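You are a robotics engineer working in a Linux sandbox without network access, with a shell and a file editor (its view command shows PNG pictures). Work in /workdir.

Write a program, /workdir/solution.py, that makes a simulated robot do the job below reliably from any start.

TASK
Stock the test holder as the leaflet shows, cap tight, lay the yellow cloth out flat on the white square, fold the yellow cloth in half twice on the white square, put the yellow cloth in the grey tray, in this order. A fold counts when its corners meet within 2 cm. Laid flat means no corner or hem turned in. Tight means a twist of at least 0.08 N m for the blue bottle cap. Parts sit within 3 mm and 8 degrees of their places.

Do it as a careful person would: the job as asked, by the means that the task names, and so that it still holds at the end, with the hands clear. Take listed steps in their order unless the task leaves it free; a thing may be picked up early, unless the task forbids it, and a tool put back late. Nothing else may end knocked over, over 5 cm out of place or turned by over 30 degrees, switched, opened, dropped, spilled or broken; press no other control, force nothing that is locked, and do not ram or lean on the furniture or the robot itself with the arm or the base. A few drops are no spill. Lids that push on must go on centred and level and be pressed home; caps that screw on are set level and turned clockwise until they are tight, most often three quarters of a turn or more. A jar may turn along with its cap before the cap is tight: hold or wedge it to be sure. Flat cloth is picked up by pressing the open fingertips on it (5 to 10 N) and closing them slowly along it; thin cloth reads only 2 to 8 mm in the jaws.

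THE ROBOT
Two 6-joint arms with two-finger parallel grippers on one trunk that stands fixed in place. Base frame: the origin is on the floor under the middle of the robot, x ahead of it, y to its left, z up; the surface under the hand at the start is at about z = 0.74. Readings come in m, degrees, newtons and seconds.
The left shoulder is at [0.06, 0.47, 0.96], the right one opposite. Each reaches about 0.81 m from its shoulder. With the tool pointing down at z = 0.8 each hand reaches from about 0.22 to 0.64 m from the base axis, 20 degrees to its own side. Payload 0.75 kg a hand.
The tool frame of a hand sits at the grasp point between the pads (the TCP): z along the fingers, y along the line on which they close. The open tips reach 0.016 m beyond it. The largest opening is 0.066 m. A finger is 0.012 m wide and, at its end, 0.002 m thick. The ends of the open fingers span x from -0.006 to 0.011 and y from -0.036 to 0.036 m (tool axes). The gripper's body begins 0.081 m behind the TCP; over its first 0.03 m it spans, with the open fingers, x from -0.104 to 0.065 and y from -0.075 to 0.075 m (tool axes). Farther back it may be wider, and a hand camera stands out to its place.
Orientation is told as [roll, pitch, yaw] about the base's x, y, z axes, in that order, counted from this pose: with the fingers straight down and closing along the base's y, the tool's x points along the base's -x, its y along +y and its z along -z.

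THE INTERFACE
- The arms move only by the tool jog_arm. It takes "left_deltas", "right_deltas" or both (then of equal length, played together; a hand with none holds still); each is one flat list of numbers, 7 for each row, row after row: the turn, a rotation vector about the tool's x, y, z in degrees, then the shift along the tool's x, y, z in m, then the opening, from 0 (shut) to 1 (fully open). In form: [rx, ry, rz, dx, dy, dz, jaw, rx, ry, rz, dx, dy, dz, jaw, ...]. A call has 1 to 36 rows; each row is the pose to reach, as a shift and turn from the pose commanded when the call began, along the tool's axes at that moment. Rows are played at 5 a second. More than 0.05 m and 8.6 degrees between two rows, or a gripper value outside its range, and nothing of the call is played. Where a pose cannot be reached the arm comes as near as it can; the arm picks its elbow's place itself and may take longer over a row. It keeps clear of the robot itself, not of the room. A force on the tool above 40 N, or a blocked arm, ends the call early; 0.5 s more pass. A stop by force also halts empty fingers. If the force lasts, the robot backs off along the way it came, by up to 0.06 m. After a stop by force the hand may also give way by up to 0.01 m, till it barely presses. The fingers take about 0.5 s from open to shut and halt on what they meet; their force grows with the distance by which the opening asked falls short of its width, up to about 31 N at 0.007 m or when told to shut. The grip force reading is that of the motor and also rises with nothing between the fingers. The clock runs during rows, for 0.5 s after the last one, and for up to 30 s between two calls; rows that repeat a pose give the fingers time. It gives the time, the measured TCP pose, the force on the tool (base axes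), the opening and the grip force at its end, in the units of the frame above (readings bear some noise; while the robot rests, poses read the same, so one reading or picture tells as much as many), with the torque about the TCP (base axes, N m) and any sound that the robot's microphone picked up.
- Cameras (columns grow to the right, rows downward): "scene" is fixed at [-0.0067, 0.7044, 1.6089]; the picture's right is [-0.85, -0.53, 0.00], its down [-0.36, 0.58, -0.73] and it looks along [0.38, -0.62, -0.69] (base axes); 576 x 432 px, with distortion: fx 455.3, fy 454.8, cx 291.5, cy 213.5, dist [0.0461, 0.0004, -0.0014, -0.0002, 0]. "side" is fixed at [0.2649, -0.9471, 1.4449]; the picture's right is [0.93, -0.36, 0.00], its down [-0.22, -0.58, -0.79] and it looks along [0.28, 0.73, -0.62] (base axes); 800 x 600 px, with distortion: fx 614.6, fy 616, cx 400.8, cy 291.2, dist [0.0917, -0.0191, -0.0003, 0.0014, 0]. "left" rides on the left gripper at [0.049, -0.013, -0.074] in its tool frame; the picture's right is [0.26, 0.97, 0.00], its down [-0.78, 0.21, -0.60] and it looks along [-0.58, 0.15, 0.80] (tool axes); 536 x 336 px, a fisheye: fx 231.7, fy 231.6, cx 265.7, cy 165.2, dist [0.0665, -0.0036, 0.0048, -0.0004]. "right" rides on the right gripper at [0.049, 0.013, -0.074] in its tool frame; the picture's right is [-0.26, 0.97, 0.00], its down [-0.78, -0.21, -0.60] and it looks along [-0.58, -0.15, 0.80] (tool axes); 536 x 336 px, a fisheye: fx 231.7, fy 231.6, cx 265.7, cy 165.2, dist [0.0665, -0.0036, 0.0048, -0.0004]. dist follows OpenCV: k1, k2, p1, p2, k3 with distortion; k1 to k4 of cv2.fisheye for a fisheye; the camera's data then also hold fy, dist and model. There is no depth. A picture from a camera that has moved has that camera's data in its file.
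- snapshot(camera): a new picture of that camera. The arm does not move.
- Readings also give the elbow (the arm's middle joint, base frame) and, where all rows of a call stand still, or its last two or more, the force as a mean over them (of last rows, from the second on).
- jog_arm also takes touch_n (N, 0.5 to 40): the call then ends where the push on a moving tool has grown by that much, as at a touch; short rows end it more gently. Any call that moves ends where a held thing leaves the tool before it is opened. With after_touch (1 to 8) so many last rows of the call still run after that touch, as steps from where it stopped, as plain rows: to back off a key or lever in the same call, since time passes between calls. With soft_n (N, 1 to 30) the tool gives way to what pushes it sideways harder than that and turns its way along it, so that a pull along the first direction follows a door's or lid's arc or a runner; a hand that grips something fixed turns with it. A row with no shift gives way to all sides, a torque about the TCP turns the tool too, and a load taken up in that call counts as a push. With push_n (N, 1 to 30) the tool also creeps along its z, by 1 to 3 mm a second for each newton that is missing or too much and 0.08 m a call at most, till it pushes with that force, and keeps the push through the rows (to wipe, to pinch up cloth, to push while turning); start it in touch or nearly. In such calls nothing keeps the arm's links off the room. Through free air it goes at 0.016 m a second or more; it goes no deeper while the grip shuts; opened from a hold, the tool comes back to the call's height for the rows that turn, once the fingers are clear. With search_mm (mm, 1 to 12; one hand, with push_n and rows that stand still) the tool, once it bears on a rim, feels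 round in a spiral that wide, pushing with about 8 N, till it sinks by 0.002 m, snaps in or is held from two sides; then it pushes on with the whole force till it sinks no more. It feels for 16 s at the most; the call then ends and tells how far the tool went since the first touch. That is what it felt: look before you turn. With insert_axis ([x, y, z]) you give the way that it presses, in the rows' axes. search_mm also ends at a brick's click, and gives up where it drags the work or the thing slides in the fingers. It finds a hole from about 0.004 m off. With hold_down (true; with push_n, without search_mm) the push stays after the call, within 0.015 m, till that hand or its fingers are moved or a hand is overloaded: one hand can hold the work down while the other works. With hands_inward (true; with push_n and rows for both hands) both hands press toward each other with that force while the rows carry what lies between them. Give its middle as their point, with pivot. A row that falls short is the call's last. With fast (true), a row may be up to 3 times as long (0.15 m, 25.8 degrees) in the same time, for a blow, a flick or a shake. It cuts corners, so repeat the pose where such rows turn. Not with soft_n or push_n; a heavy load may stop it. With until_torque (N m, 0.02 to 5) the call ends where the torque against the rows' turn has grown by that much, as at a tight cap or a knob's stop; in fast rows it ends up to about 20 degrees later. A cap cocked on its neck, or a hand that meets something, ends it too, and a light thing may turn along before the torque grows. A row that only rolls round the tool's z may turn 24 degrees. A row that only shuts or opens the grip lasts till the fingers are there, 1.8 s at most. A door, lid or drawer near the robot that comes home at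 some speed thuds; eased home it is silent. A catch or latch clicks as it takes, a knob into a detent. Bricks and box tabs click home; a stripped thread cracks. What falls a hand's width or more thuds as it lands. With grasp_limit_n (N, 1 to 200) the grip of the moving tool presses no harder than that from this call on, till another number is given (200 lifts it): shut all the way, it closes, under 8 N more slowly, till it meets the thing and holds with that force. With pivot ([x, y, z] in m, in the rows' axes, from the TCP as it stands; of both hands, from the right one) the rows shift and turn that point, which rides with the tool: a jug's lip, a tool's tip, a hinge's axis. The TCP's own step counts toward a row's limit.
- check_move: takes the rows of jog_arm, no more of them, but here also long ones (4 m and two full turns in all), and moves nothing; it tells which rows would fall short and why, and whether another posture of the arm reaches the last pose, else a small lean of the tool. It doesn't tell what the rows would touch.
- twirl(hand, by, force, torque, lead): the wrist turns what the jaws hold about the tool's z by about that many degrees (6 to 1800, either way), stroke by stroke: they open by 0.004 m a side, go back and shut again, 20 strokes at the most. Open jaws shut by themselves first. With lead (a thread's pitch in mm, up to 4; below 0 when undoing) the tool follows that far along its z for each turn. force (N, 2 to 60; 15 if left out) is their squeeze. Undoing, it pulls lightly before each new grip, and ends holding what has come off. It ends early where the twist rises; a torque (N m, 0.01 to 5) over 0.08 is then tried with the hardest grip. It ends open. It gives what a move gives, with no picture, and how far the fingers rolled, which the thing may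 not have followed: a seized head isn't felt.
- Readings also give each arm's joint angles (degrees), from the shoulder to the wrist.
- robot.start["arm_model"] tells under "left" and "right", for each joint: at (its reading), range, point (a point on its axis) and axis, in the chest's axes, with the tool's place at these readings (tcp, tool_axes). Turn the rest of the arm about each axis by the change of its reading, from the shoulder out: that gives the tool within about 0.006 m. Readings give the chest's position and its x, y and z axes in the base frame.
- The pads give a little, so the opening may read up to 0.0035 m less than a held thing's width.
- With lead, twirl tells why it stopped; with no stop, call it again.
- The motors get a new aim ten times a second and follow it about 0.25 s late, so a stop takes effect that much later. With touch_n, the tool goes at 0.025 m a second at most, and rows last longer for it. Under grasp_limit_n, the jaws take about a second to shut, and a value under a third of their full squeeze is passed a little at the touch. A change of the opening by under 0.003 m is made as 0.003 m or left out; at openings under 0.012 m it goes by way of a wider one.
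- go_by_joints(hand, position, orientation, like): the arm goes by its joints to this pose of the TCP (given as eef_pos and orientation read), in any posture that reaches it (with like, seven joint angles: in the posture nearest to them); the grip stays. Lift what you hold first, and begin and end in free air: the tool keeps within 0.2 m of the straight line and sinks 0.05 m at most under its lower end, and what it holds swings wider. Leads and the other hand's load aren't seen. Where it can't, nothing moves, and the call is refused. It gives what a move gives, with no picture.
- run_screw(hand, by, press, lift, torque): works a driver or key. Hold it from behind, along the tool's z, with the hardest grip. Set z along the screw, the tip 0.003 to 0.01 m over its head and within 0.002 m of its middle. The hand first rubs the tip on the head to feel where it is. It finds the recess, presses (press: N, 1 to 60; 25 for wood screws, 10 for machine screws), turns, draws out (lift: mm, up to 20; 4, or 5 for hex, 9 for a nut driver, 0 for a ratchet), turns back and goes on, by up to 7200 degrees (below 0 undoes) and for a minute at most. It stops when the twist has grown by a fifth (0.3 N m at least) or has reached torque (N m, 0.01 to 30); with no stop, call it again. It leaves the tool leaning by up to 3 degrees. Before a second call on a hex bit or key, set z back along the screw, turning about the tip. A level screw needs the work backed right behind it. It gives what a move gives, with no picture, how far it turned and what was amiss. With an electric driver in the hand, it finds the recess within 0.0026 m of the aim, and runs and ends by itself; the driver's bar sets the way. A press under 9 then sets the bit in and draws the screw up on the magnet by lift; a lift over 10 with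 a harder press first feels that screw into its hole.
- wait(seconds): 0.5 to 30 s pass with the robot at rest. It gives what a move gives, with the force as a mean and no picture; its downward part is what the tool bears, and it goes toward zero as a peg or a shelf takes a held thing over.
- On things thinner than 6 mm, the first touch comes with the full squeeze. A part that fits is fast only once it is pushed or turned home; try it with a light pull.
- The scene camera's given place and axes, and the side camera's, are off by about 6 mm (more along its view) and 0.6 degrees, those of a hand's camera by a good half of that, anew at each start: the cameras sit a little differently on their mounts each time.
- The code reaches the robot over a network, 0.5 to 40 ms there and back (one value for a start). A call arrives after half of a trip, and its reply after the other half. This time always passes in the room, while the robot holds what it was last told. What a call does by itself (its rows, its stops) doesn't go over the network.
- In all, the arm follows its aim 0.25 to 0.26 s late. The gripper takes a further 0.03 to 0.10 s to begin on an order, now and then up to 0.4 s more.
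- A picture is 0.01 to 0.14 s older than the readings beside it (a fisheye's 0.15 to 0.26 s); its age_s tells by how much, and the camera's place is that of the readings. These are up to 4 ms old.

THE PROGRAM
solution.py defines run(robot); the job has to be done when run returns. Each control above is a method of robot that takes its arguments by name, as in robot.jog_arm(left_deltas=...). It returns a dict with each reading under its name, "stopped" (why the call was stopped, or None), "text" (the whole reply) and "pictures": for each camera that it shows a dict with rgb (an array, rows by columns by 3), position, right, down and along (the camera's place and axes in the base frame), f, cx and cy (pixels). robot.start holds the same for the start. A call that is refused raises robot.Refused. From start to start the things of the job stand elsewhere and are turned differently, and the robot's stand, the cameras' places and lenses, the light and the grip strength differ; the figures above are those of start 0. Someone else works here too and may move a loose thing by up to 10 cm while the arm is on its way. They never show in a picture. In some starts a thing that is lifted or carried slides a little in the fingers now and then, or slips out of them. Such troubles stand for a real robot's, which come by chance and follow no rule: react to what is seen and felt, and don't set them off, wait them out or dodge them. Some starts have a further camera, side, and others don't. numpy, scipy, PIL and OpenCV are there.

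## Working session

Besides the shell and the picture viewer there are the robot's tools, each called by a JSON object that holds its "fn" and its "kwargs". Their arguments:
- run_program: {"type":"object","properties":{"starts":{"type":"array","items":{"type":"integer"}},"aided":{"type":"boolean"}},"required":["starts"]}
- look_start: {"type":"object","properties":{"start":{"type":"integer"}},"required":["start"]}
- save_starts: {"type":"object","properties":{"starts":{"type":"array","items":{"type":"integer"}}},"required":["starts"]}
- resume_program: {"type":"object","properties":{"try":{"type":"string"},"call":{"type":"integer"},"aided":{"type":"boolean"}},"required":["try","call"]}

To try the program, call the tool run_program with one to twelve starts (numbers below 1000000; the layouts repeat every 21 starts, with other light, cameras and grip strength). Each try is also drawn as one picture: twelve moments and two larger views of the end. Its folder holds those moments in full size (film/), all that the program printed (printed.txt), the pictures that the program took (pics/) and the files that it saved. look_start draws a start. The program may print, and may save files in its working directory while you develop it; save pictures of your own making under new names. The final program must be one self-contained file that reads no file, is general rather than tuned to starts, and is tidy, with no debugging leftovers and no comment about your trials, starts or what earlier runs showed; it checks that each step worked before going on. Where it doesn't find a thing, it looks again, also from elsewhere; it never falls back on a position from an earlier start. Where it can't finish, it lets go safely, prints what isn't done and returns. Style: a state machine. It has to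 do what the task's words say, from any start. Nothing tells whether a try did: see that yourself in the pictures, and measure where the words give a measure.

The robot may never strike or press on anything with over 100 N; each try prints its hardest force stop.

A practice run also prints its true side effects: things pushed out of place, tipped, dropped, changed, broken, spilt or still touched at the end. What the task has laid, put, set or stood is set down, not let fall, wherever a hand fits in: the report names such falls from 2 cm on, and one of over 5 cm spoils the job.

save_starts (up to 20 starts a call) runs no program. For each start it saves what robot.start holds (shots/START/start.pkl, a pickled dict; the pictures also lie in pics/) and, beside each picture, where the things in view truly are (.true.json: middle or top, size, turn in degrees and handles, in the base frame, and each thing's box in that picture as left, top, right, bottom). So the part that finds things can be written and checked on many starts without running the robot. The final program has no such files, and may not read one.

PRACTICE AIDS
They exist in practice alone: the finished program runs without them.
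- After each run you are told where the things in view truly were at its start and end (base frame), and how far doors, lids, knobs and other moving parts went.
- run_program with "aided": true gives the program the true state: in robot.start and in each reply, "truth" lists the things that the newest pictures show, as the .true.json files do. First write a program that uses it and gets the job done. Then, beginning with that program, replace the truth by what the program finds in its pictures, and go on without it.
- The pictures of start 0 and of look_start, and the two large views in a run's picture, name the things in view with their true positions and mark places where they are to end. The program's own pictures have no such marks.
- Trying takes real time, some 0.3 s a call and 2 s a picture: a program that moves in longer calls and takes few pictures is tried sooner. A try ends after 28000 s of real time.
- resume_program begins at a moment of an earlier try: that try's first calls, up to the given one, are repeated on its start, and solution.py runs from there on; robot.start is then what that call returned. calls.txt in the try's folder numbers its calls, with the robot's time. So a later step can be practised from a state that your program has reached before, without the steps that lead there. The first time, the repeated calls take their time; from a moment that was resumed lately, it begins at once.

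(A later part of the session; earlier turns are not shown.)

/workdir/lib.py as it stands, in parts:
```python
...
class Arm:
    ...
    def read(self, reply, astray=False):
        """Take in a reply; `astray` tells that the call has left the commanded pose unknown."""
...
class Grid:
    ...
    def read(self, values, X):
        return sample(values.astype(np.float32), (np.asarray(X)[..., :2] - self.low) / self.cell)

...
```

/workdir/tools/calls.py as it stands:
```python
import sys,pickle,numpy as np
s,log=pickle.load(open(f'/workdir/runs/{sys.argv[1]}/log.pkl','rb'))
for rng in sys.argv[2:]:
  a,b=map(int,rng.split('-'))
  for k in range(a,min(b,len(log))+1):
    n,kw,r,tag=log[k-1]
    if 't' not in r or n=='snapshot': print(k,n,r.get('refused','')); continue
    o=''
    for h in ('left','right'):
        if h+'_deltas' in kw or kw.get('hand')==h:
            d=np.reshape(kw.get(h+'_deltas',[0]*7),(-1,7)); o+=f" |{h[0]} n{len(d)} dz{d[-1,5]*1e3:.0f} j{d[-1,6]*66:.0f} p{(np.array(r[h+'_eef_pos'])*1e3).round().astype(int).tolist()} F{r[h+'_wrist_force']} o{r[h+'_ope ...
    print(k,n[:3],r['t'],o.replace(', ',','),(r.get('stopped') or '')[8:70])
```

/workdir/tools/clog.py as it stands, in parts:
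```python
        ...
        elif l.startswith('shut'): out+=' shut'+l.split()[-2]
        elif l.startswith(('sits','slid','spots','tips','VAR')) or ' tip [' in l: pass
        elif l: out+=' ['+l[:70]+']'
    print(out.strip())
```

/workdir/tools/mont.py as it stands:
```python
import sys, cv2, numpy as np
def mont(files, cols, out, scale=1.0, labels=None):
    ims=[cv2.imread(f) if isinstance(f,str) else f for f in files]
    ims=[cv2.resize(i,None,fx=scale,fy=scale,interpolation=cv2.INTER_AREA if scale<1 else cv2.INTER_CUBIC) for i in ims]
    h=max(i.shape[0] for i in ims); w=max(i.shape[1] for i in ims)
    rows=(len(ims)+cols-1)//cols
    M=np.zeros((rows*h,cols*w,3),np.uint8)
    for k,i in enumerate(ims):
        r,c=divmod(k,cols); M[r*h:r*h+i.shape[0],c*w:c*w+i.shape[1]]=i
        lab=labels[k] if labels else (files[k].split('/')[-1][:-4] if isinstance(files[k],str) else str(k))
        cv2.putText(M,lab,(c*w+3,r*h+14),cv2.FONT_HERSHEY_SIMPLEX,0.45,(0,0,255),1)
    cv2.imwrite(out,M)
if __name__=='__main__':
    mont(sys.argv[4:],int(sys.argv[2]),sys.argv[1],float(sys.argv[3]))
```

```bash
cd /workdir; python3 - <<'E'
s=open('tools/clog.py').read()
s=s.replace("elif l: out+=' ['+l[:70]+']'","elif l.startswith(('pressed','stroked','short')): out+=' '+l[:2]+str([round(float(x)) for x in l[l.index('[')+1:l.index(']')].split()]).replace(' ','')\n        elif l.startswith(('released','stroke ','nudged','rise','carried','left')): out+='\\n     '+re.sub(r' \\d+ top',' top',l).replace('corners ','')\n        elif l and '['+l[:70]+']' not in out[-200:]: out+=' ['+l[:70]+']'")
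s=s.replace("elif l.startswith(('sits','slid','spots','tips','VAR'))","elif l.startswith('VAR'): out+=' '+l\n        elif l.startswith(('sits','slid','spots','tips','Keyboard'))")
s=s.replace("re.sub(r' tray \\d+','',re.sub(r'^(\\d+) [\\d.]+ CLOTH',r'\\1',l))","(lambda x:x if eval(x.split()[2])<0.56 and x.split()[1]!='None' or 'released' in out[-500:] else ' '.join(x.split()[:4]))(re.sub(r' tray \\d+','',re.sub(r'^(\\d+) [\\d.]+ CLOTH',r'\\1',l)))")
open('tools/clog.py','w').write(s)
E
python3 tools/clog.py 048_start{59,62,89,47,68,26,80,83,22} | sed 's/ FAUL!//g'
```

```text
=== 048_start59
71 None 0.25 [331,-181] |T 0.26 top62 > Tow 3.3 t2.1
97 None 0.61 [433,7] |T 0.6 top53 > Lay 1.1 near t2.0,2.0 s0.16
129 None 0.89 [377,46] |T 0.86 top31 > Lay 1.6 near t2.2,2.1 s0.244
159 0 1.06 [373,34] |T 1.0 top11 > Slide 0.2 pr[-1,1,1] sh[3,3,0] sh[0,1,0]
184 None 1.01 [417,79] |T 0.97 top14 > Fold 0.5 near t2.1,2.2
206 1 0.53 [382,92] -2 [129,129,129] [261,264,259] gaps [4,8,8,5] sq 138 |T 0.52 top13 d[3,13,245,248,256,259] > Flip 0.2 VAR 9s 11.6 length 264 shut0.0029
     released top 27 [2,59,13] [-23,45,27] [3,66,1] [-3,62,2] max 42 pr[-1,-1,3] st[0,6,6]
     stroke l-92 top 17 [3,61,4] [-18,46,16] [3,66,1] [-2,63,2] max 33 pr[0,-3,4] st[-1,3,6]
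     stroke l-92 top 18 [2,61,4] [-19,46,18] [3,66,1] [-2,63,2] max 34
241 2 0.26 [378,28] -3 [133,130,129] [132,125,131] gaps [7,14,3,6] sq 142 |T 0.27 top18 d[4,6,6,29,29,34] [edges [ 6. -2. 0. 2.]] > Stow 1.5 shut0.0101
     rise top 69 [-409,102,2] [-426,95,13] [-407,105,1] [-411,103,2] max 25
     carried top 81 [-311,89,1] [-307,82,6] [-415,92,1] [-384,72,1] max 109
     left top 37 [-56,68,5] [-52,68,12] [-154,33,1] [-126,30,16] max 108
271 None 0.37 [342,-399] |T 0.35 top37 d[8,32,80,83,104,108] > Lift 1.7 t3.2
290 None 0.15 [424,35] |T 0.17 top65 d[18,26,28,39,52,60] > Tow 1.1 t2.9
316 None 0.23 [460,150] |T 0.24 top35 d[9,61,101,107,133,142] > Lay 1.1 near t8.1,3.6 s0.187
349 None 0.49 [337,18] |T 0.49 top30 d[54,91,182,222,225,271] > Lay 0.6 far t2.0,2.0 s0.24
378 None 0.9 [426,27] |T 0.83 top28 > Lay 0.3 near t2.1,2.2 s0.242
408 None 1.06 [374,27] |T 1.0 top13 > Slide 0.2 pr[-1,-1,3] sh[7,-10,0] sh[-5,6,0]
427 None 1.04 [383,17] |T 0.98 top12 > Slide 0.3 pr[-1,0,1] sh[0,0,0]
445 None 1.03 [375,29] |T 0.95 top15 [STOPPED] [END 445 687.7]
=== 048_start62
72 None 0.26 [357,-188] |T 0.28 top56 > Tow 1.6 t2.3
96 None 0.42 [460,9] |T 0.43 top40 d[7,65,71,148,159,159] > Lay 2.2 near t2.7,2.1 s0.167
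129 None 0.68 [395,60] |T 0.67 top34 > Lay 3.1 near t2.5,2.1 s0.196
169 None 0.66 [375,36] |T 0.65 top29 > Lay 0.6 far t2.3,2.3 s0.232
202 None 0.91 [435,30] |T 0.87 top24 > Lay 2.4 near t2.3,2.5 s0.227
239 None 0.97 [390,31] |T 0.93 top15 > Lay 2.4 near t2.5,2.3 s0.24
272 None 0.92 [401,25] |T 0.89 top16 > Lay 2.4 near t2.3,2.3 s0.245
305 None 0.97 [388,44] |T 0.93 top22 > Lay 2.4 near t2.5,2.1 s0.228
337 0 1.05 [386,24] |T 0.99 top9 > Slide 0.2 pr[0,0,3] sh[6,10,0] sh[-3,-1,0]
362 0 1.04 [442,81] |T 1.0 top10 > Fold 0.6 near t2.3,2.3
384 1 0.54 [388,90] -1 [131,133,133] [263,259,261] gaps [5,5,6,5] sq 138 |T 0.53 top11 d[5,10,254,255,256,257] > Flip 0.2 VAR 6s 24.9 length 259 shut0.0029
     released top 34 [-10,71,3] [-20,33,7] [-177,79,1] [5,57,1] max 184 pr[-1,-2,3] st[-1,3,5]
     stroke l-91 top 32 [-11,71,3] [-19,34,7] [-176,81,1] [5,57,1] max 183 pr[0,-3,3] st[0,3,5]
     stroke l-91 top 32 [-11,72,4] [-21,36,6] [-176,81,1] [5,57,1] max 183
419 None 0.35 [400,52] 1 [117,125,129] [159,172,189] gaps [41,2,25,7] sq 134 |T 0.36 top32 d[23,33,37,162,165,183] [edges [ -6. 10. 62.5 -14. ]] > Lay 1.0 near t3.2,2.1 s0.15
451 None 0.36 [353,57] 25 [105,125,84] [172,202,181] gaps [57,28,47,18] sq 200 |T 0.36 top38 d[47,68,93,134,136,202] > Lay 1.2 far t2.3,1.7 s0.16
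483 None 0.68 [401,33] |T 0.66 top29 [STOPPED] [END 483 828.4]
=== 048_start89
70 None 0.31 [396,-153] |T 0.32 top64 > Tow 0.7 t2.6
96 None 0.42 [435,7] |T 0.4 top34 > Lay 1.1 far t8.3,2.0 s0.203
131 None 0.73 [443,15] |T 0.7 top32 > Lay 0.4 near t2.0,2.0 s0.241
163 None 0.93 [396,31] |T 0.88 top21 > Lay 2.2 near t2.0,2.0 s0.234
196 None 1.01 [401,5] |T 0.97 top12 > Lay 1.4 near t2.0,2.0 s0.246
232 0 1.03 [392,24] |T 0.97 top10 > Slide 0.2 pr[0,1,4] sh[3,8,0] sh[-1,-3,0]
257 None 1.0 [435,72] |T 0.97 top10 > Lay 3.5 near t2.0,2.0 s0.218
291 None 0.95 [404,20] |T 0.92 top16 > Lay 1.6 near t2.0,1.7 s0.239
324 None 0.99 [397,18] |T 0.93 top20 > Lay 1.6 near t2.3,2.0 s0.25
357 None 0.89 [395,18] |T 0.85 top16 > Lay 2.4 near t2.0,1.7 s0.232
396 None 0.91 [405,32] |T 0.87 top24 > Lay 2.1 near t2.0,2.0 s0.233
429 0 1.05 [394,18] |T 0.99 top15 [STOPPED] [END 429 735.2]
=== 048_start47
71 None 0.31 [396,-153] |T 0.32 top64 > Tow 0.7 t3.0
97 None 0.4 [439,16] |T 0.4 top39 > Lay 3.0 near t3.0,1.9 s0.164
131 None 0.77 [382,20] |T 0.75 top30 > Lay 1.5 near t1.9,1.9 s0.237
165 None 1.03 [389,28] |T 0.99 top12 > Lay 0.4 near t1.5,1.5 s0.251
199 None 0.92 [403,42] |T 0.9 top31 > Lay 2.3 near t1.1,1.9 s0.243
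231 None 1.0 [392,22] |T 0.96 top13 > Lay 0.7 near t1.9,1.9 s0.235
260 0 1.02 [390,19] |T 0.99 top11 > Slide 0.2 pr[0,1,3] sh[3,9,0] sh[-3,-6,0]
279 0 1.04 [447,77] |T 1.0 top5 > Fold 0.5 near t1.9,1.9
301 1 0.54 [389,84] 0 [133,131,131] [261,257,261] gaps [2,7,8,6] sq 135 |T 0.53 top5 d[1,2,253,254,255,256] > Flip 0.2 VAR 6n 20.4 length 257 shut0.0106
     released top 17 [-19,65,13] [-2,59,1] [-5,58,4] [-10,64,12] max 22 pr[1,-3,5] st[1,1,7]
     stroke l-90 top 18 [-20,64,11] [-2,59,1] [-5,58,4] [-10,64,11] max 21 pr[1,-3,6] st[1,1,8]
     stroke l-90 top 18 [-21,65,9] [-2,59,1] [-4,58,4] [-10,64,11] max 21
336 2 0.28 [392,22] 0 [139,139,139] [134,126,132] gaps [8,13,6,10] sq 137 |T 0.28 top18 d[4,11,11,14,19,21] [edges [0. 8. 9.5 0. ]] > Slide 0.2 pr[0,0,3] sh[2,0,0]
     nudged [19,-8] top 15 [3,53,11] [-2,59,1] [2,55,2] [1,59,11] max 13
355 2 0.27 [390,16] -3 [135,133,133] [126,130,130] gaps [10,7,4,7] sq 141 |T 0.26 top15 d[6,6,9,10,10,13] [edges [ 8. 0. -0.5 0. ]] > Stow 1.4 shut0.0038 [stow: the fingers did not get all the layers]
386 None 0.24 [395,13] |T 0.24 top31 d[2,4,9,10,10,11] > Tow 0.8 t2.3
410 None 0.31 [467,34] |T 0.32 top49 d[14,17,19,104,105,121] > Tow 0.9 t2.3
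434 None 0.43 [449,102] |T 0.43 top31 d[20,65,74,186,191,243] > Lay 3.8 near t2.3,1.9 s0.157
463 None 0.67 [413,-2] |T 0.66 top32 [STOPPED] [END 463 727.0]
=== 048_start68
71 None 0.31 [395,-153] |T 0.32 top64 > Tow 0.6 t2.9
95 None 0.4 [440,7] |T 0.38 top35 > Lay 2.3 near t2.0,1.8 s0.191
131 None 0.76 [389,36] |T 0.74 top26 > Lay 1.8 near t2.0,2.0 s0.227
167 None 1.04 [385,10] |T 1.0 top9 > Lay 1.6 near t1.6,1.4 s0.249
203 None 0.95 [404,45] |T 0.92 top28 > Lay 2.3 near t1.6,2.0 s0.238
238 None 0.95 [402,6] |T 0.9 top18 > Lay 0.6 near t1.8,2.0 s0.244
270 None 0.97 [385,35] |T 0.93 top15 > Lay 2.9 near t1.8,2.0 s0.22
307 None 0.94 [410,9] |T 0.89 top18 > Lay 0.4 near t2.0,1.8 s0.249
337 None 0.89 [393,26] |T 0.86 top22 > Slide 0.2 pr[1,1,3] sh[3,8,0] sh[3,8,0] sh[-6,-13,0]
357 None 0.95 [433,70] |T 0.91 top17 > Lay 0.6 far t2.0,2.0 s0.233
388 None 0.93 [428,17] |T 0.89 top27 > Lay 0.3 near t1.8,2.0 s0.246
418 None 1.0 [396,20] |T 0.96 top17 > Lay 1.5 near t2.0,2.2 s0.242
451 None 0.9 [390,17] |T 0.87 top16 [STOPPED] [END 451 811.0]
=== 048_start26
71 None 0.31 [395,-153] |T 0.32 top64 > Tow 0.8 t2.8
95 None 0.38 [434,7] |T 0.38 top35 > Lay 1.0 near t3.4,1.9 s0.19
128 None 0.76 [391,21] |T 0.73 top33 > Lay 3.5 near t2.2,1.9 s0.213
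163 None 0.98 [398,29] |T 0.95 top19 > Lay 0.5 near t2.2,2.2 s0.243
193 None 0.95 [401,35] |T 0.93 top26 > Lay 2.3 near t2.2,1.9 s0.229
224 None 1.01 [397,6] |T 0.97 top15 > Lay 1.6 near t1.9,2.2 s0.244
255 None 0.94 [414,18] |T 0.92 top20 > Lay 0.6 near t2.2,1.9 s0.238
288 None 1.0 [394,28] |T 0.96 top15 > Lay 2.4 near t1.5,2.2 s0.239
323 None 0.98 [399,0] |T 0.95 top15 > Lay 1.6 near t1.9,2.2 s0.24
361 None 0.89 [396,26] |T 0.87 top27 > Lay 2.4 near t1.5,2.2 s0.232
394 None 0.92 [401,10] |T 0.89 top17 > Lay 2.3 near t1.9,2.2 s0.23
431 None 1.0 [394,16] |T 0.96 top18 [STOPPED] [END 431 768.8]
=== 048_start80
70 None 0.25 [330,-184] |T 0.26 top62 > Tow 0.7 t2.6
94 None 0.35 [450,16] |T 0.36 top45 > Lay 1.2 near t2.6,2.1 s0.157
124 None 0.64 [336,68] |T 0.62 top39 > Lay 1.3 far t0.0,1.8 t2.1 s0.215
161 None 0.8 [419,27] |T 0.74 top27 > Lay 0.8 near t1.6,1.8 s0.233
195 0 1.05 [376,35] |T 1.0 top7 > Slide 0.2 pr[-5,3,-5] sh[-1,-12,0]
219 0 1.05 [392,52] |T 1.0 top8 > Slide 0.2 pr[-5,3,-5] sh[-1,-11,0]
243 0 1.04 [405,65] |T 0.99 top8 > Fold 0.6 near t1.8,1.8
265 1 0.53 [380,86] 0 [134,130,124] [261,261,265] gaps [4,6,10,3] sq 138 |T 0.51 top12 d[1,4,255,255,257,257] > Flip 0.3 VAR 9n 15.9 length 261 shut0.0021
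     released top 20 [8,72,13] [0,63,1] [-1,64,1] [18,71,12] max 23 pr[-3,3,-3] st[-3,8,-1]
     stroke l-90 top 21 [6,74,12] [0,63,1] [-1,64,1] [17,71,13] max 23 pr[-3,2,-3] st[-3,7,-1]
     stroke l-90 top 22 [2,78,10] [0,63,1] [-1,64,1] [16,71,13] max 22
300 None 0.28 [382,6] 1 [135,137,139] [126,137,133] gaps [5,25,12,6] sq 159 |T 0.27 top22 d[1,16,17,18,22,22] [edges [ 9. 8. -4.5 4. ]] > Slide 0.2 pr[0,-1,2] sh[0,-2,0]
     nudged [-9,-4] top 21 [2,70,10] [0,63,1] [-1,64,1] [16,69,11] max 20
319 None 0.28 [380,7] 0 [135,137,134] [124,135,131] gaps [6,22,10,3] sq 158 |T 0.27 top21 d[1,11,12,14,20,20] [edges [ 6. 4. -4.5 4. ]] > Tow 0.7 t2.1
343 None 0.3 [482,38] |T 0.3 top45 d[13,23,24,90,101,103] > Lay 4.7 far t2.1,1.6 s0.203
380 None 0.41 [491,73] |T 0.4 top29 d[49,58,106,226,252,281] > Lay 4.5 near t0.0,1.8 t0.0 [spread: the fingers did not get hold of the cloth]
412 None 0.39 [494,74] |T 0.39 top29 d[44,65,108,214,252,280] > Lay 3.2 far t1.8,3.4 s0.242
444 None 0.5 [483,33] |T 0.48 top32 > Lay 1.1 near t2.3,1.6 s0.165
479 None 0.83 [395,51] |T 0.79 top23 [STOPPED] [END 479 776.5]
=== 048_start83
71 None 0.25 [357,-190] |T 0.28 top56 > Tow 1.7 t1.5
95 None 0.4 [445,-15] |T 0.41 top38 d[31,68,78,143,150,181] > Lay 2.3 near t2.8,1.5 s0.153
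129 None 0.62 [399,59] |T 0.61 top32 > Lay 2.4 near t1.9,3.4 s0.192
162 None 0.51 [361,43] |T 0.5 top21 > Lay 0.7 far t1.9,1.9 s0.156
196 None 0.94 [439,4] |T 0.89 top25 > Lay 1.6 near t2.2,1.9 s0.233
230 None 1.02 [390,37] |T 0.99 top17 > Lay 0.4 near t1.9,1.9 s0.239
263 None 0.99 [391,34] |T 0.95 top22 > Lay 0.4 near t1.9,1.9 s0.236
295 None 0.99 [390,34] |T 0.95 top21 > Lay 0.5 near t2.2,1.9 s0.239
329 None 0.98 [392,34] |T 0.95 top22 > Lay 2.3 near t1.9,1.9 s0.218
359 None 0.99 [395,18] |T 0.95 top19 > Lay 1.7 near t0.0,1.5 t2.2 s0.223 [spread: an arm was stopped in row 3 (right hand): the force on the too]
401 None 0.85 [409,57] |T 0.83 top30 > Lay 2.2 near t1.9,2.8 s0.197
434 None 0.91 [396,8] |T 0.87 top23 [STOPPED] [END 434 764.3]
=== 048_start22
402 None 0.26 [415,18] |T 0.28 top59 > Tow 0.7 t6.4
428 None 0.4 [456,112] |T 0.39 top38 d[55,118,142,195,197,250] > Lay 1.1 near t2.4,2.2 s0.197
461 None 0.84 [367,75] |T 0.81 top28 > Lay 0.9 near t0.0,2.2 t3.3 s0.23
499 None 0.84 [378,59] |T 0.81 top32 > Lay 0.6 near t3.3,2.2 s0.237
531 None 0.85 [375,62] |T 0.83 top32 > Lay 1.1 near t2.6,2.4 s0.226
563 None 0.85 [373,57] |T 0.83 top29 > Lay 1.1 near t2.2,2.0 s0.227
593 None 0.84 [377,70] |T 0.82 top29 > Lay 1.0 near t2.2,2.0 s0.232
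626 None 0.89 [375,58] |T 0.86 top20 [STOPPED] [END 626 1009.6]
```

```bash
cd /workdir; cat tools/sh.py; python3 tools/sh.py 9 210 048_start26:3: 048_start68:3: 048_start83:3: 048_start89:3: 048_start22:2:
```

```text
"""montage of the top views saved by see(): sh.py cols size run..."""
import sys; sys.path.insert(0,'/workdir/tools')
from dev import *
def draw(s,size,half=0.2):
    c=s['centre']; k=size/2/half; g=CLOTH_GRID
    f=lambda X:np.stack([size/2-(np.asarray(X)[...,1]-c[1])*k,size/2-(np.asarray(X)[...,0]-c[0])*k],-1)
    u,v=np.meshgrid(np.arange(size),np.arange(size)); X=np.stack([c[0]-(v-size/2)/k,c[1]-(u-size/2)/k],-1)
    im=np.ascontiguousarray(sample(s['im'],(X-g.low)/g.cell)[...,::-1])
    cv2.polylines(im,[(f(s['border'])*8).astype(np.int32)],True,(0,0,120),1,cv2.LINE_AA,3)
    if s['true']:
        for p,col in zip(s['true']['own_corners'],[(0,0,255),(255,0,0),(255,0,255),(255,255,255)]): dots(im,f(p),col,3)
    for spot,h in s['marks']:
        d=toward(h+90)[:2]*0.015; cv2.line(im,tuple(f(spot+d).astype(int).tolist()),tuple(f(spot-d).astype(int).tolist()),(0,0,0),2)
    return im
if __name__=='__main__':
    cols,size=int(sys.argv[1]),int(sys.argv[2]); ims=[];L=[]
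    for run in sys.argv[3:]:
        run,_,sl=run.partition(':')
        S=pickle.load(open(f'/workdir/runs/{run}/shots.pkl','rb')); S=eval(f'S[{sl or ":"}]')
        for s in S: ims.append(draw(s,size)); L.append(f"{run[9:]} #{s['call']} {s['area']:.2f} {s['true']['lies_open'] if s['true'] else ''}")
        while len(ims)%cols and len(sys.argv)>4: ims.append(np.zeros((size,size,3),np.uint8)); L.append('')
    mont(ims,cols,'/workdir/view/a.png',labels=L)
```

View /workdir/view/a.png

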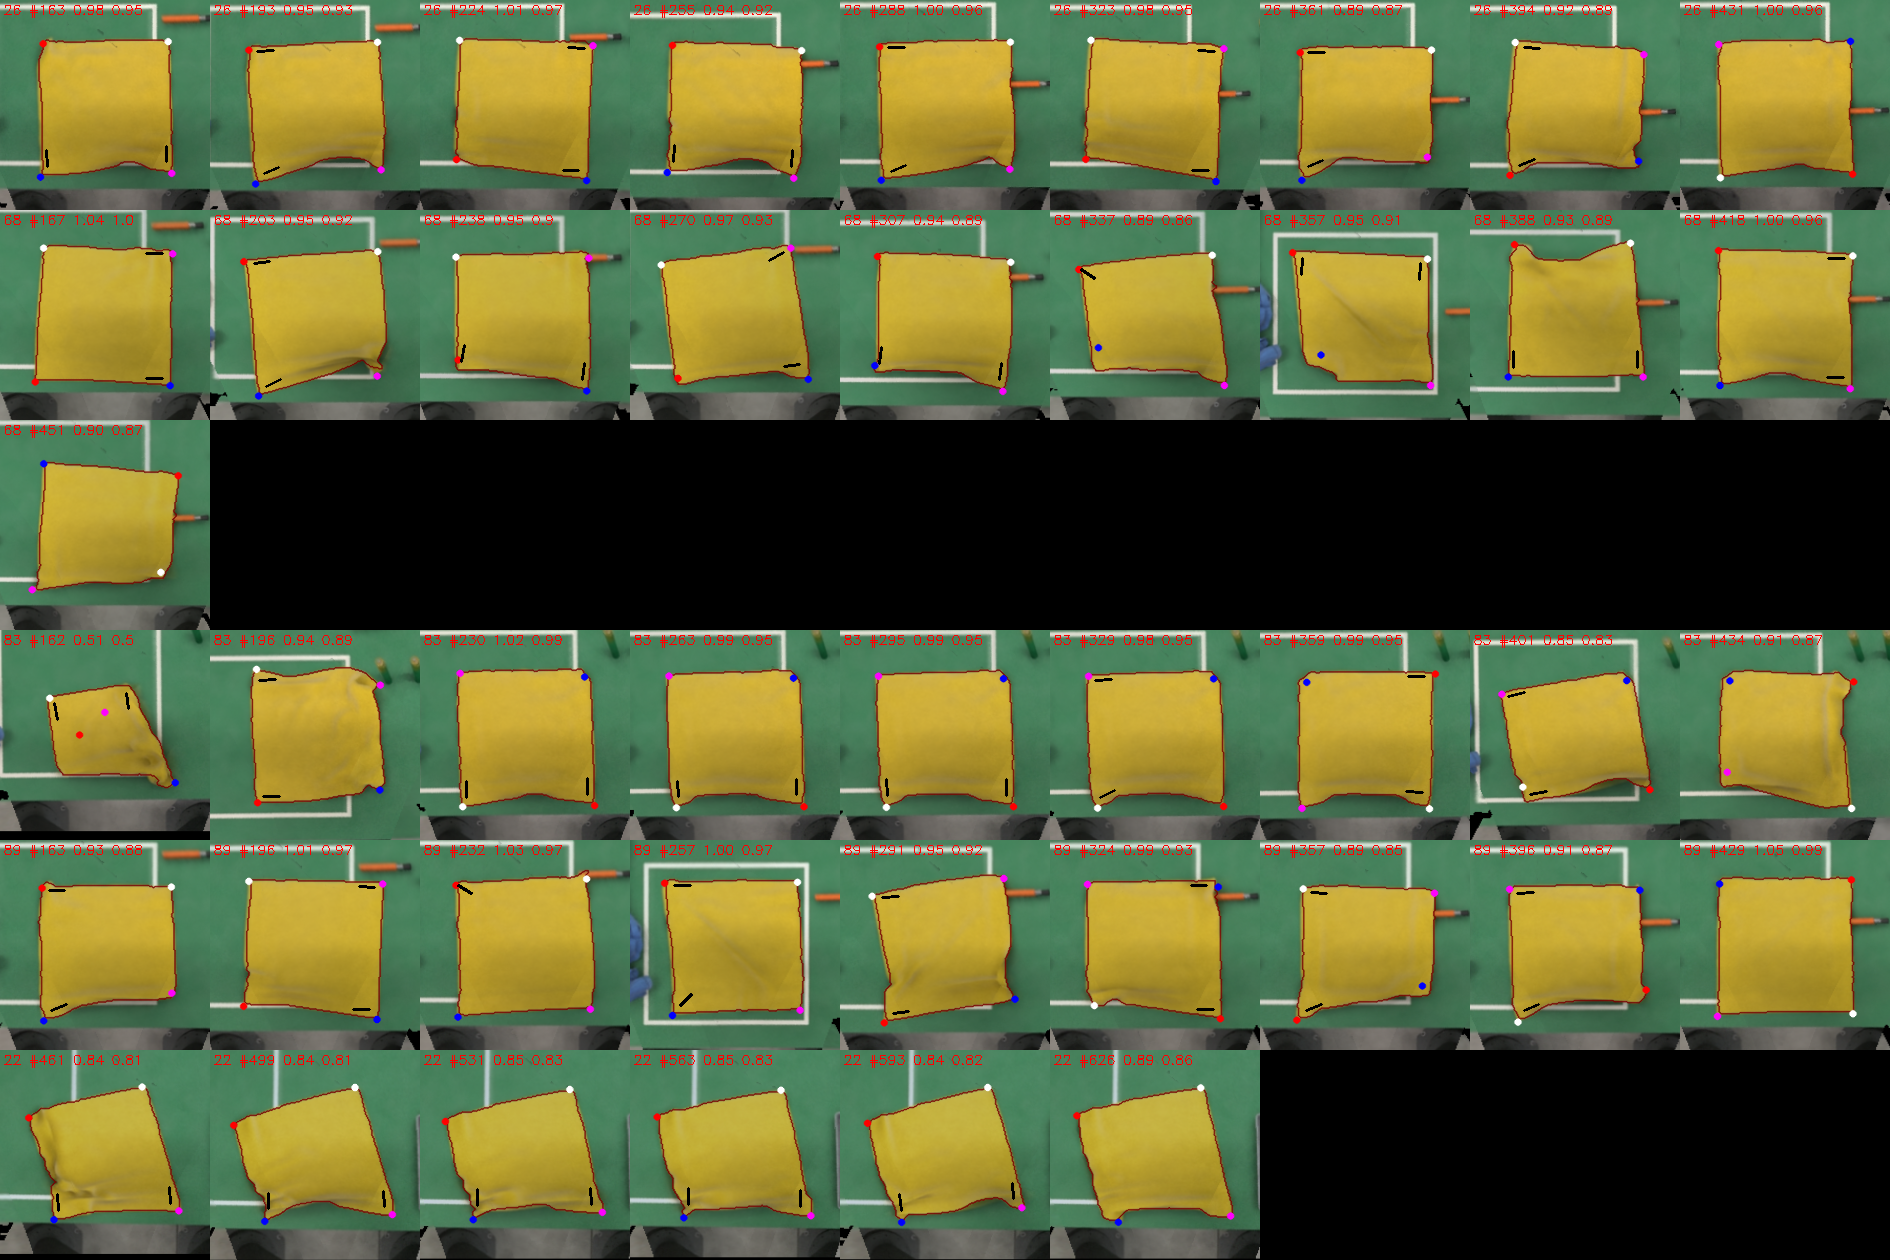

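```bash
cd /workdir; cat tools/cz.py; python3 tools/calls.py 048_start38 237-262 | cut -c1-200
```

```text
"""cz.py cols half n run:call ... : the last n wrist views up to that call, zoomed on the cloth, true corners marked"""
import sys; sys.path.insert(0,'/workdir/tools')
from dev import *
ims=[];L=[]; cache={}; half=float(sys.argv[2]); n=int(sys.argv[3]); W=int(min(440,1760/int(sys.argv[1]))); H=W*3//4
for a in sys.argv[4:]:
    run,call=a.split(':'); call=int(call)
    if run not in cache: cache[run]=pickle.load(open(f'/workdir/runs/{run}/log.pkl','rb'))[1]
    sn=[(k,kw,r) for k,(nm,kw,r,tag) in enumerate(cache[run][:call]) if nm=='snapshot'][-n:]
    for k,kw,r in sn:
        p=r['pictures'][kw['camera']]; im=cv2.imdecode(p['rgb'],1)[...,::-1]
        t=[t for t in r.get('truth') or [] if t['name']=='yellow cloth']
        if not t: ims.append(np.zeros((H,W,3),np.uint8)); L.append('none'); continue
        c=np.array(t[0]['centre'])
        X=(c-p['position'])@np.stack([p['right'],p['down'],p['along']],1); u,v=Lens(p).pixels(X); h=half/norm(X)*p['f']; z=W/2/h
        im=cv2.warpAffine(im,np.array([[z,0,W/2-z*u],[0,z,H/2-z*v]]),(W,H),flags=cv2.INTER_CUBIC)
        im=np.clip((im.astype(float)-60)*1.5,0,255).astype(np.uint8)
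        ims.append(np.ascontiguousarray(im)); L.append(f"{run[9:]} {k+1} {kw['camera'][0]} top{round((t[0]['top_z']-.74)*1e3)}")
mont(ims,int(sys.argv[1]),'/workdir/view/b.png',labels=L)
237 snapshot 
238 go_ 387.0  |r n1 dz0 j0 p[362,-522,999] F[6.5,-0.6,0.4] o65.5 g0 
239 jog 391.3  |l n14 dz225 j45 p[402,190,820] F[-3.7,3.1,1.3] o45.0 g0 
240 jog 392.7  |l n4 dz57 j45 p[402,192,766] F[-1.1,1.4,1.7] o45.0 g0 
241 jog 393.5  |l n1 dz12 j45 p[402,192,760] F[0.5,-0.1,11.5] o44.8 g0 
242 jog 397.2  |l n13 dz-1 j0 p[409,183,764] F[-2.9,7.9,22.0] o11.2 g20 
243 jog 398.2  |l n2 dz0 j0 p[409,183,764] F[-3.2,8.6,21.9] o11.2 g20 
244 jog 400.8  |l n10 dz-46 j0 p[399,82,831] F[-4.7,5.3,0.9] o10.8 g20 
245 jog 403.5  |l n10 dz77 j0 p[396,-10,776] F[-6.7,8.5,2.6] o11.0 g20 
246 jog 404.7  |l n3 dz-20 j60 p[397,4,783] F[5.6,-9.8,-3.6] o60.0 g0 
247 jog 405.9  |l n3 dz-51 j60 p[397,-7,833] F[0.0,1.0,-3.6] o60.0 g0 
248 snapshot 
249 jog 407.6  |l n4 dz-1 j4 p[404,50,829] F[5.9,-5.8,-3.1] o3.8 g0 
250 jog 409.7  |l n8 dz76 j4 p[404,20,770] F[-4.9,6.6,4.3] o3.8 g0 
251 jog 410.5  |l n1 dz8 j4 p[404,20,769] F[-1.5,1.3,8.5] o3.4 g0 
252 jog 414.4  |l n17 dz14 j66 p[398,-16,768] F[-4.7,5.8,10.8] o65.7 g0 
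253 jog 415.8  |l n4 dz-80 j66 p[398,-11,822] F[6.6,-9.1,-2.0] o65.9 g0 
254 snapshot 
255 jog 417.5  |l n4 dz-15 j4 p[437,51,828] F[6.4,-7.4,-2.6] o4.6 g0 
256 jog 419.6  |l n8 dz76 j4 p[436,18,770] F[-5.8,7.4,4.3] o4.6 g0 
257 jog 420.4  |l n1 dz9 j4 p[437,18,769] F[2.2,-4.0,10.6] o4.2 g0 
258 jog 424.4  |l n17 dz14 j66 p[430,-16,767] F[-6.7,7.7,11.6] o65.9 g0 
259 jog 425.7  |l n4 dz-81 j66 p[430,-9,820] F[8.2,-9.8,-2.5] o65.9 g0 
260 snapshot 
261 jog 428.9  |l n13 dz-249 j66 p[298,202,1024] F[3.8,-5.3,1.2] o65.9 g0 
262 go_ 430.9  |r n1 dz0 j0 p[301,-162,1019] F[-4.5,-5.0,-1.6] o65.5 g0 
```

```bash
cd /workdir; cat tools/nw.py tools/dev.py tools/calls.py | cut -c1-260; grep -h SURVEY runs/048_start*/out.txt | cut -c1-60 | head -20
```

```text
"""workplaces and views from runs of the new harness"""
import sys; sys.path.insert(0,'/workdir/tools')
from dev import *
import lib
src=open('/workdir/exp/dbg.py').read(); exec(src[src.index('def restore'):src.index('def note')])
def job_at(run,call=1e9):
    start,S=pickle.load(open(f'/workdir/runs/{run}/states.pkl','rb')); c=[x for x in S if x[0]<=call][-1]
    J=Job(types.SimpleNamespace(start=start)); restore(J,c[3]); return J
def all_views(run,J=None):
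    J=J or job_at(run); s,log=load(run); W=J.place; A={a.hand:a for a in W.arms}
    return J,views_of(log,A,{a.hand:W.cameras[a] for a in W.arms}),log
def truth_of(v,name): return [t for t in v.truth or [] if t['name']==name]
import sys,pickle,types,re,time; sys.path.insert(0,'/workdir'); sys.path.insert(0,'/workdir/tools')
from lib import *
from mont import mont
np.set_printoptions(precision=2,suppress=True,linewidth=190)
def base(s):
    rb=types.SimpleNamespace(start=s); A={h:Arm(rb,h) for h in HANDS}; E=Estimate()
    return A,E,{h:Camera(A[h],s['pictures'][h],E) for h in HANDS}
def load(run):
    s,log=pickle.load(open(f'/workdir/runs/{run}/log.pkl','rb'))
    for n,kw,r,tag in log:
        for p in r.get('pictures',{}).values(): p['rgb']=cv2.imdecode(p['rgb'],1)
    return s,log
def views_of(log,A,C):
    V=[]
    for k,(n,kw,r,tag) in enumerate(log):
        if 't' in r:
            for a in A.values(): a.read(r)
        if n=='snapshot' and kw['camera'] in HANDS:
            c=kw['camera']; v=View(C[c],r['pictures'][c]); v.name=c
            v.tag=tag; v.k=k+1; v.truth=r.get('truth'); V.append(v)
    return V
def start_of(run): return int(re.search(r'start(\d+)',run).group(1))
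def cal_views(run):
    s,log=load(run); c=pickle.load(open(f'/workdir/cal/{"w" if int(run[:3])>11 else ""}{start_of(run)}.pkl','rb'))
    A,E,C=base(c['start']); E.x,E.cov=c['x'][:24],c['cov'][:24,:24]
    for h in HANDS: A[h].offsets=E[h+' joints']
    return c['start'],A,E,C,views_of(log,A,C)
def crop(v,X,half=0.05,size=300):
    c=v.pixels(X); r=half/norm(np.array(X)-v.t)*v.lens.focal[0]; s=size/2/r
    Mx=np.array([[-s,0,size/2+s*c[0]],[0,-s,size/2+s*c[1]]])
    return cv2.warpAffine(v.rgb[...,::-1],Mx,(size,size),flags=cv2.INTER_CUBIC),lambda uv:-np.asarray(uv)*s+Mx[:,2]
def dots(im,uv,col=(0,0,255),r=1):
    for u in np.reshape(uv,(-1,2)): cv2.circle(im,(int(u[0]*8),int(u[1]*8)),r*8,col,-1,cv2.LINE_AA,3)
SH={'cleaner bottle':BOTTLE,'black loupe':LOUPE,'blue bottle cap':CAP,'green test cell':CELL,'orange brush':BRUSH}
def true_body(t):
    sh=SH[t['name']]; ax=UP if t['tilt']<45 else toward(t['yaw']+90)
    return Body(sh,np.array(t['centre'])-ax*max(t['size'][2],sh.length)/2,ax)

def workplace(run):
    """a Workplace from the cache, without a robot"""
    st=run if isinstance(run,int) else start_of(run); c=pickle.load(open(f'/workdir/cal/w{st}.pkl','rb'))
    W=Workplace(types.SimpleNamespace(start=c['start'])); W.estimate.x,W.estimate.cov=c['x'],c['cov']; W.calibrated=True
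    for a in W.arms: a.offsets=W.estimate[a.hand+' joints']
    W.bench,W.clutter,W.heap=c['bench'],c['clutter'],c['heap']
    W.holder,W.tray,W.square=[k(*v) for k,v in zip((Holder,Tray,Square),c['fix'])]
    W.loose=[Body({s.name:s for s in GRIP_HEIGHT}[n],f_,a_) for n,f_,a_ in c['loose']]
    return W
import sys,pickle,numpy as np
s,log=pickle.load(open(f'/workdir/runs/{sys.argv[1]}/log.pkl','rb'))
for rng in sys.argv[2:]:
  a,b=map(int,rng.split('-'))
  for k in range(a,min(b,len(log))+1):
    n,kw,r,tag=log[k-1]
    if 't' not in r or n=='snapshot': print(k,n,r.get('refused','')); continue
    o=''
    for h in ('left','right'):
        if h+'_deltas' in kw or kw.get('hand')==h:
            d=np.reshape(kw.get(h+'_deltas',[0]*7),(-1,7)); o+=f" |{h[0]} n{len(d)} dz{d[-1,5]*1e3:.0f} j{d[-1,6]*66:.0f} p{(np.array(r[h+'_eef_pos'])*1e3).round().astype(int).tolist()} F{r[h+'_wrist_force']} o{r[h+'_opening']*1e3:.1f} g{r[h+'_gripper_force']:
    print(k,n[:3],r['t'],o.replace(', ',','),(r.get('stopped') or '')[8:70])
59 59.4 SURVEY bench 0.7377 sq [440, 285] aim [420, 263] tra
274 368.5 SURVEY bench 0.7377 sq [440, 285] aim [420, 263] t
59 59.5 SURVEY bench 0.7384 sq [439, 88] aim [439, 82] tray 
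59 59.0 SURVEY bench 0.7403 sq [439, 185] aim [439, 179] tra
252 302.0 SURVEY bench 0.7403 sq [439, 185] aim [439, 179] t
323 386.6 SURVEY bench 0.7403 sq [439, 185] aim [439, 179] t
412 487.6 SURVEY bench 0.7403 sq [439, 185] aim [439, 179] t
480 569.1 SURVEY bench 0.7403 sq [439, 185] aim [439, 179] t
539 649.3 SURVEY bench 0.7403 sq [439, 185] aim [439, 179] t
59 59.8 SURVEY bench 0.7381 sq [428, 97] aim [428, 91] tray 
59 59.5 SURVEY bench 0.7403 sq [437, 94] aim [437, 88] tray 
59 58.8 SURVEY bench 0.7383 sq [439, 89] aim [439, 83] tray 
59 58.1 SURVEY bench 0.7383 sq [428, 97] aim [428, 91] tray 
60 58.7 SURVEY bench 0.7401 sq [437, 95] aim [437, 89] tray 
59 59.8 SURVEY bench 0.7378 sq [439, 89] aim [439, 83] tray 
58 57.2 SURVEY bench 0.7406 sq [427, 91] aim [427, 85] tray 
59 60.3 SURVEY bench 0.7386 sq [438, 94] aim [438, 88] tray 
58 57.0 SURVEY bench 0.7369 sq [439, 88] aim [439, 82] tray 
```

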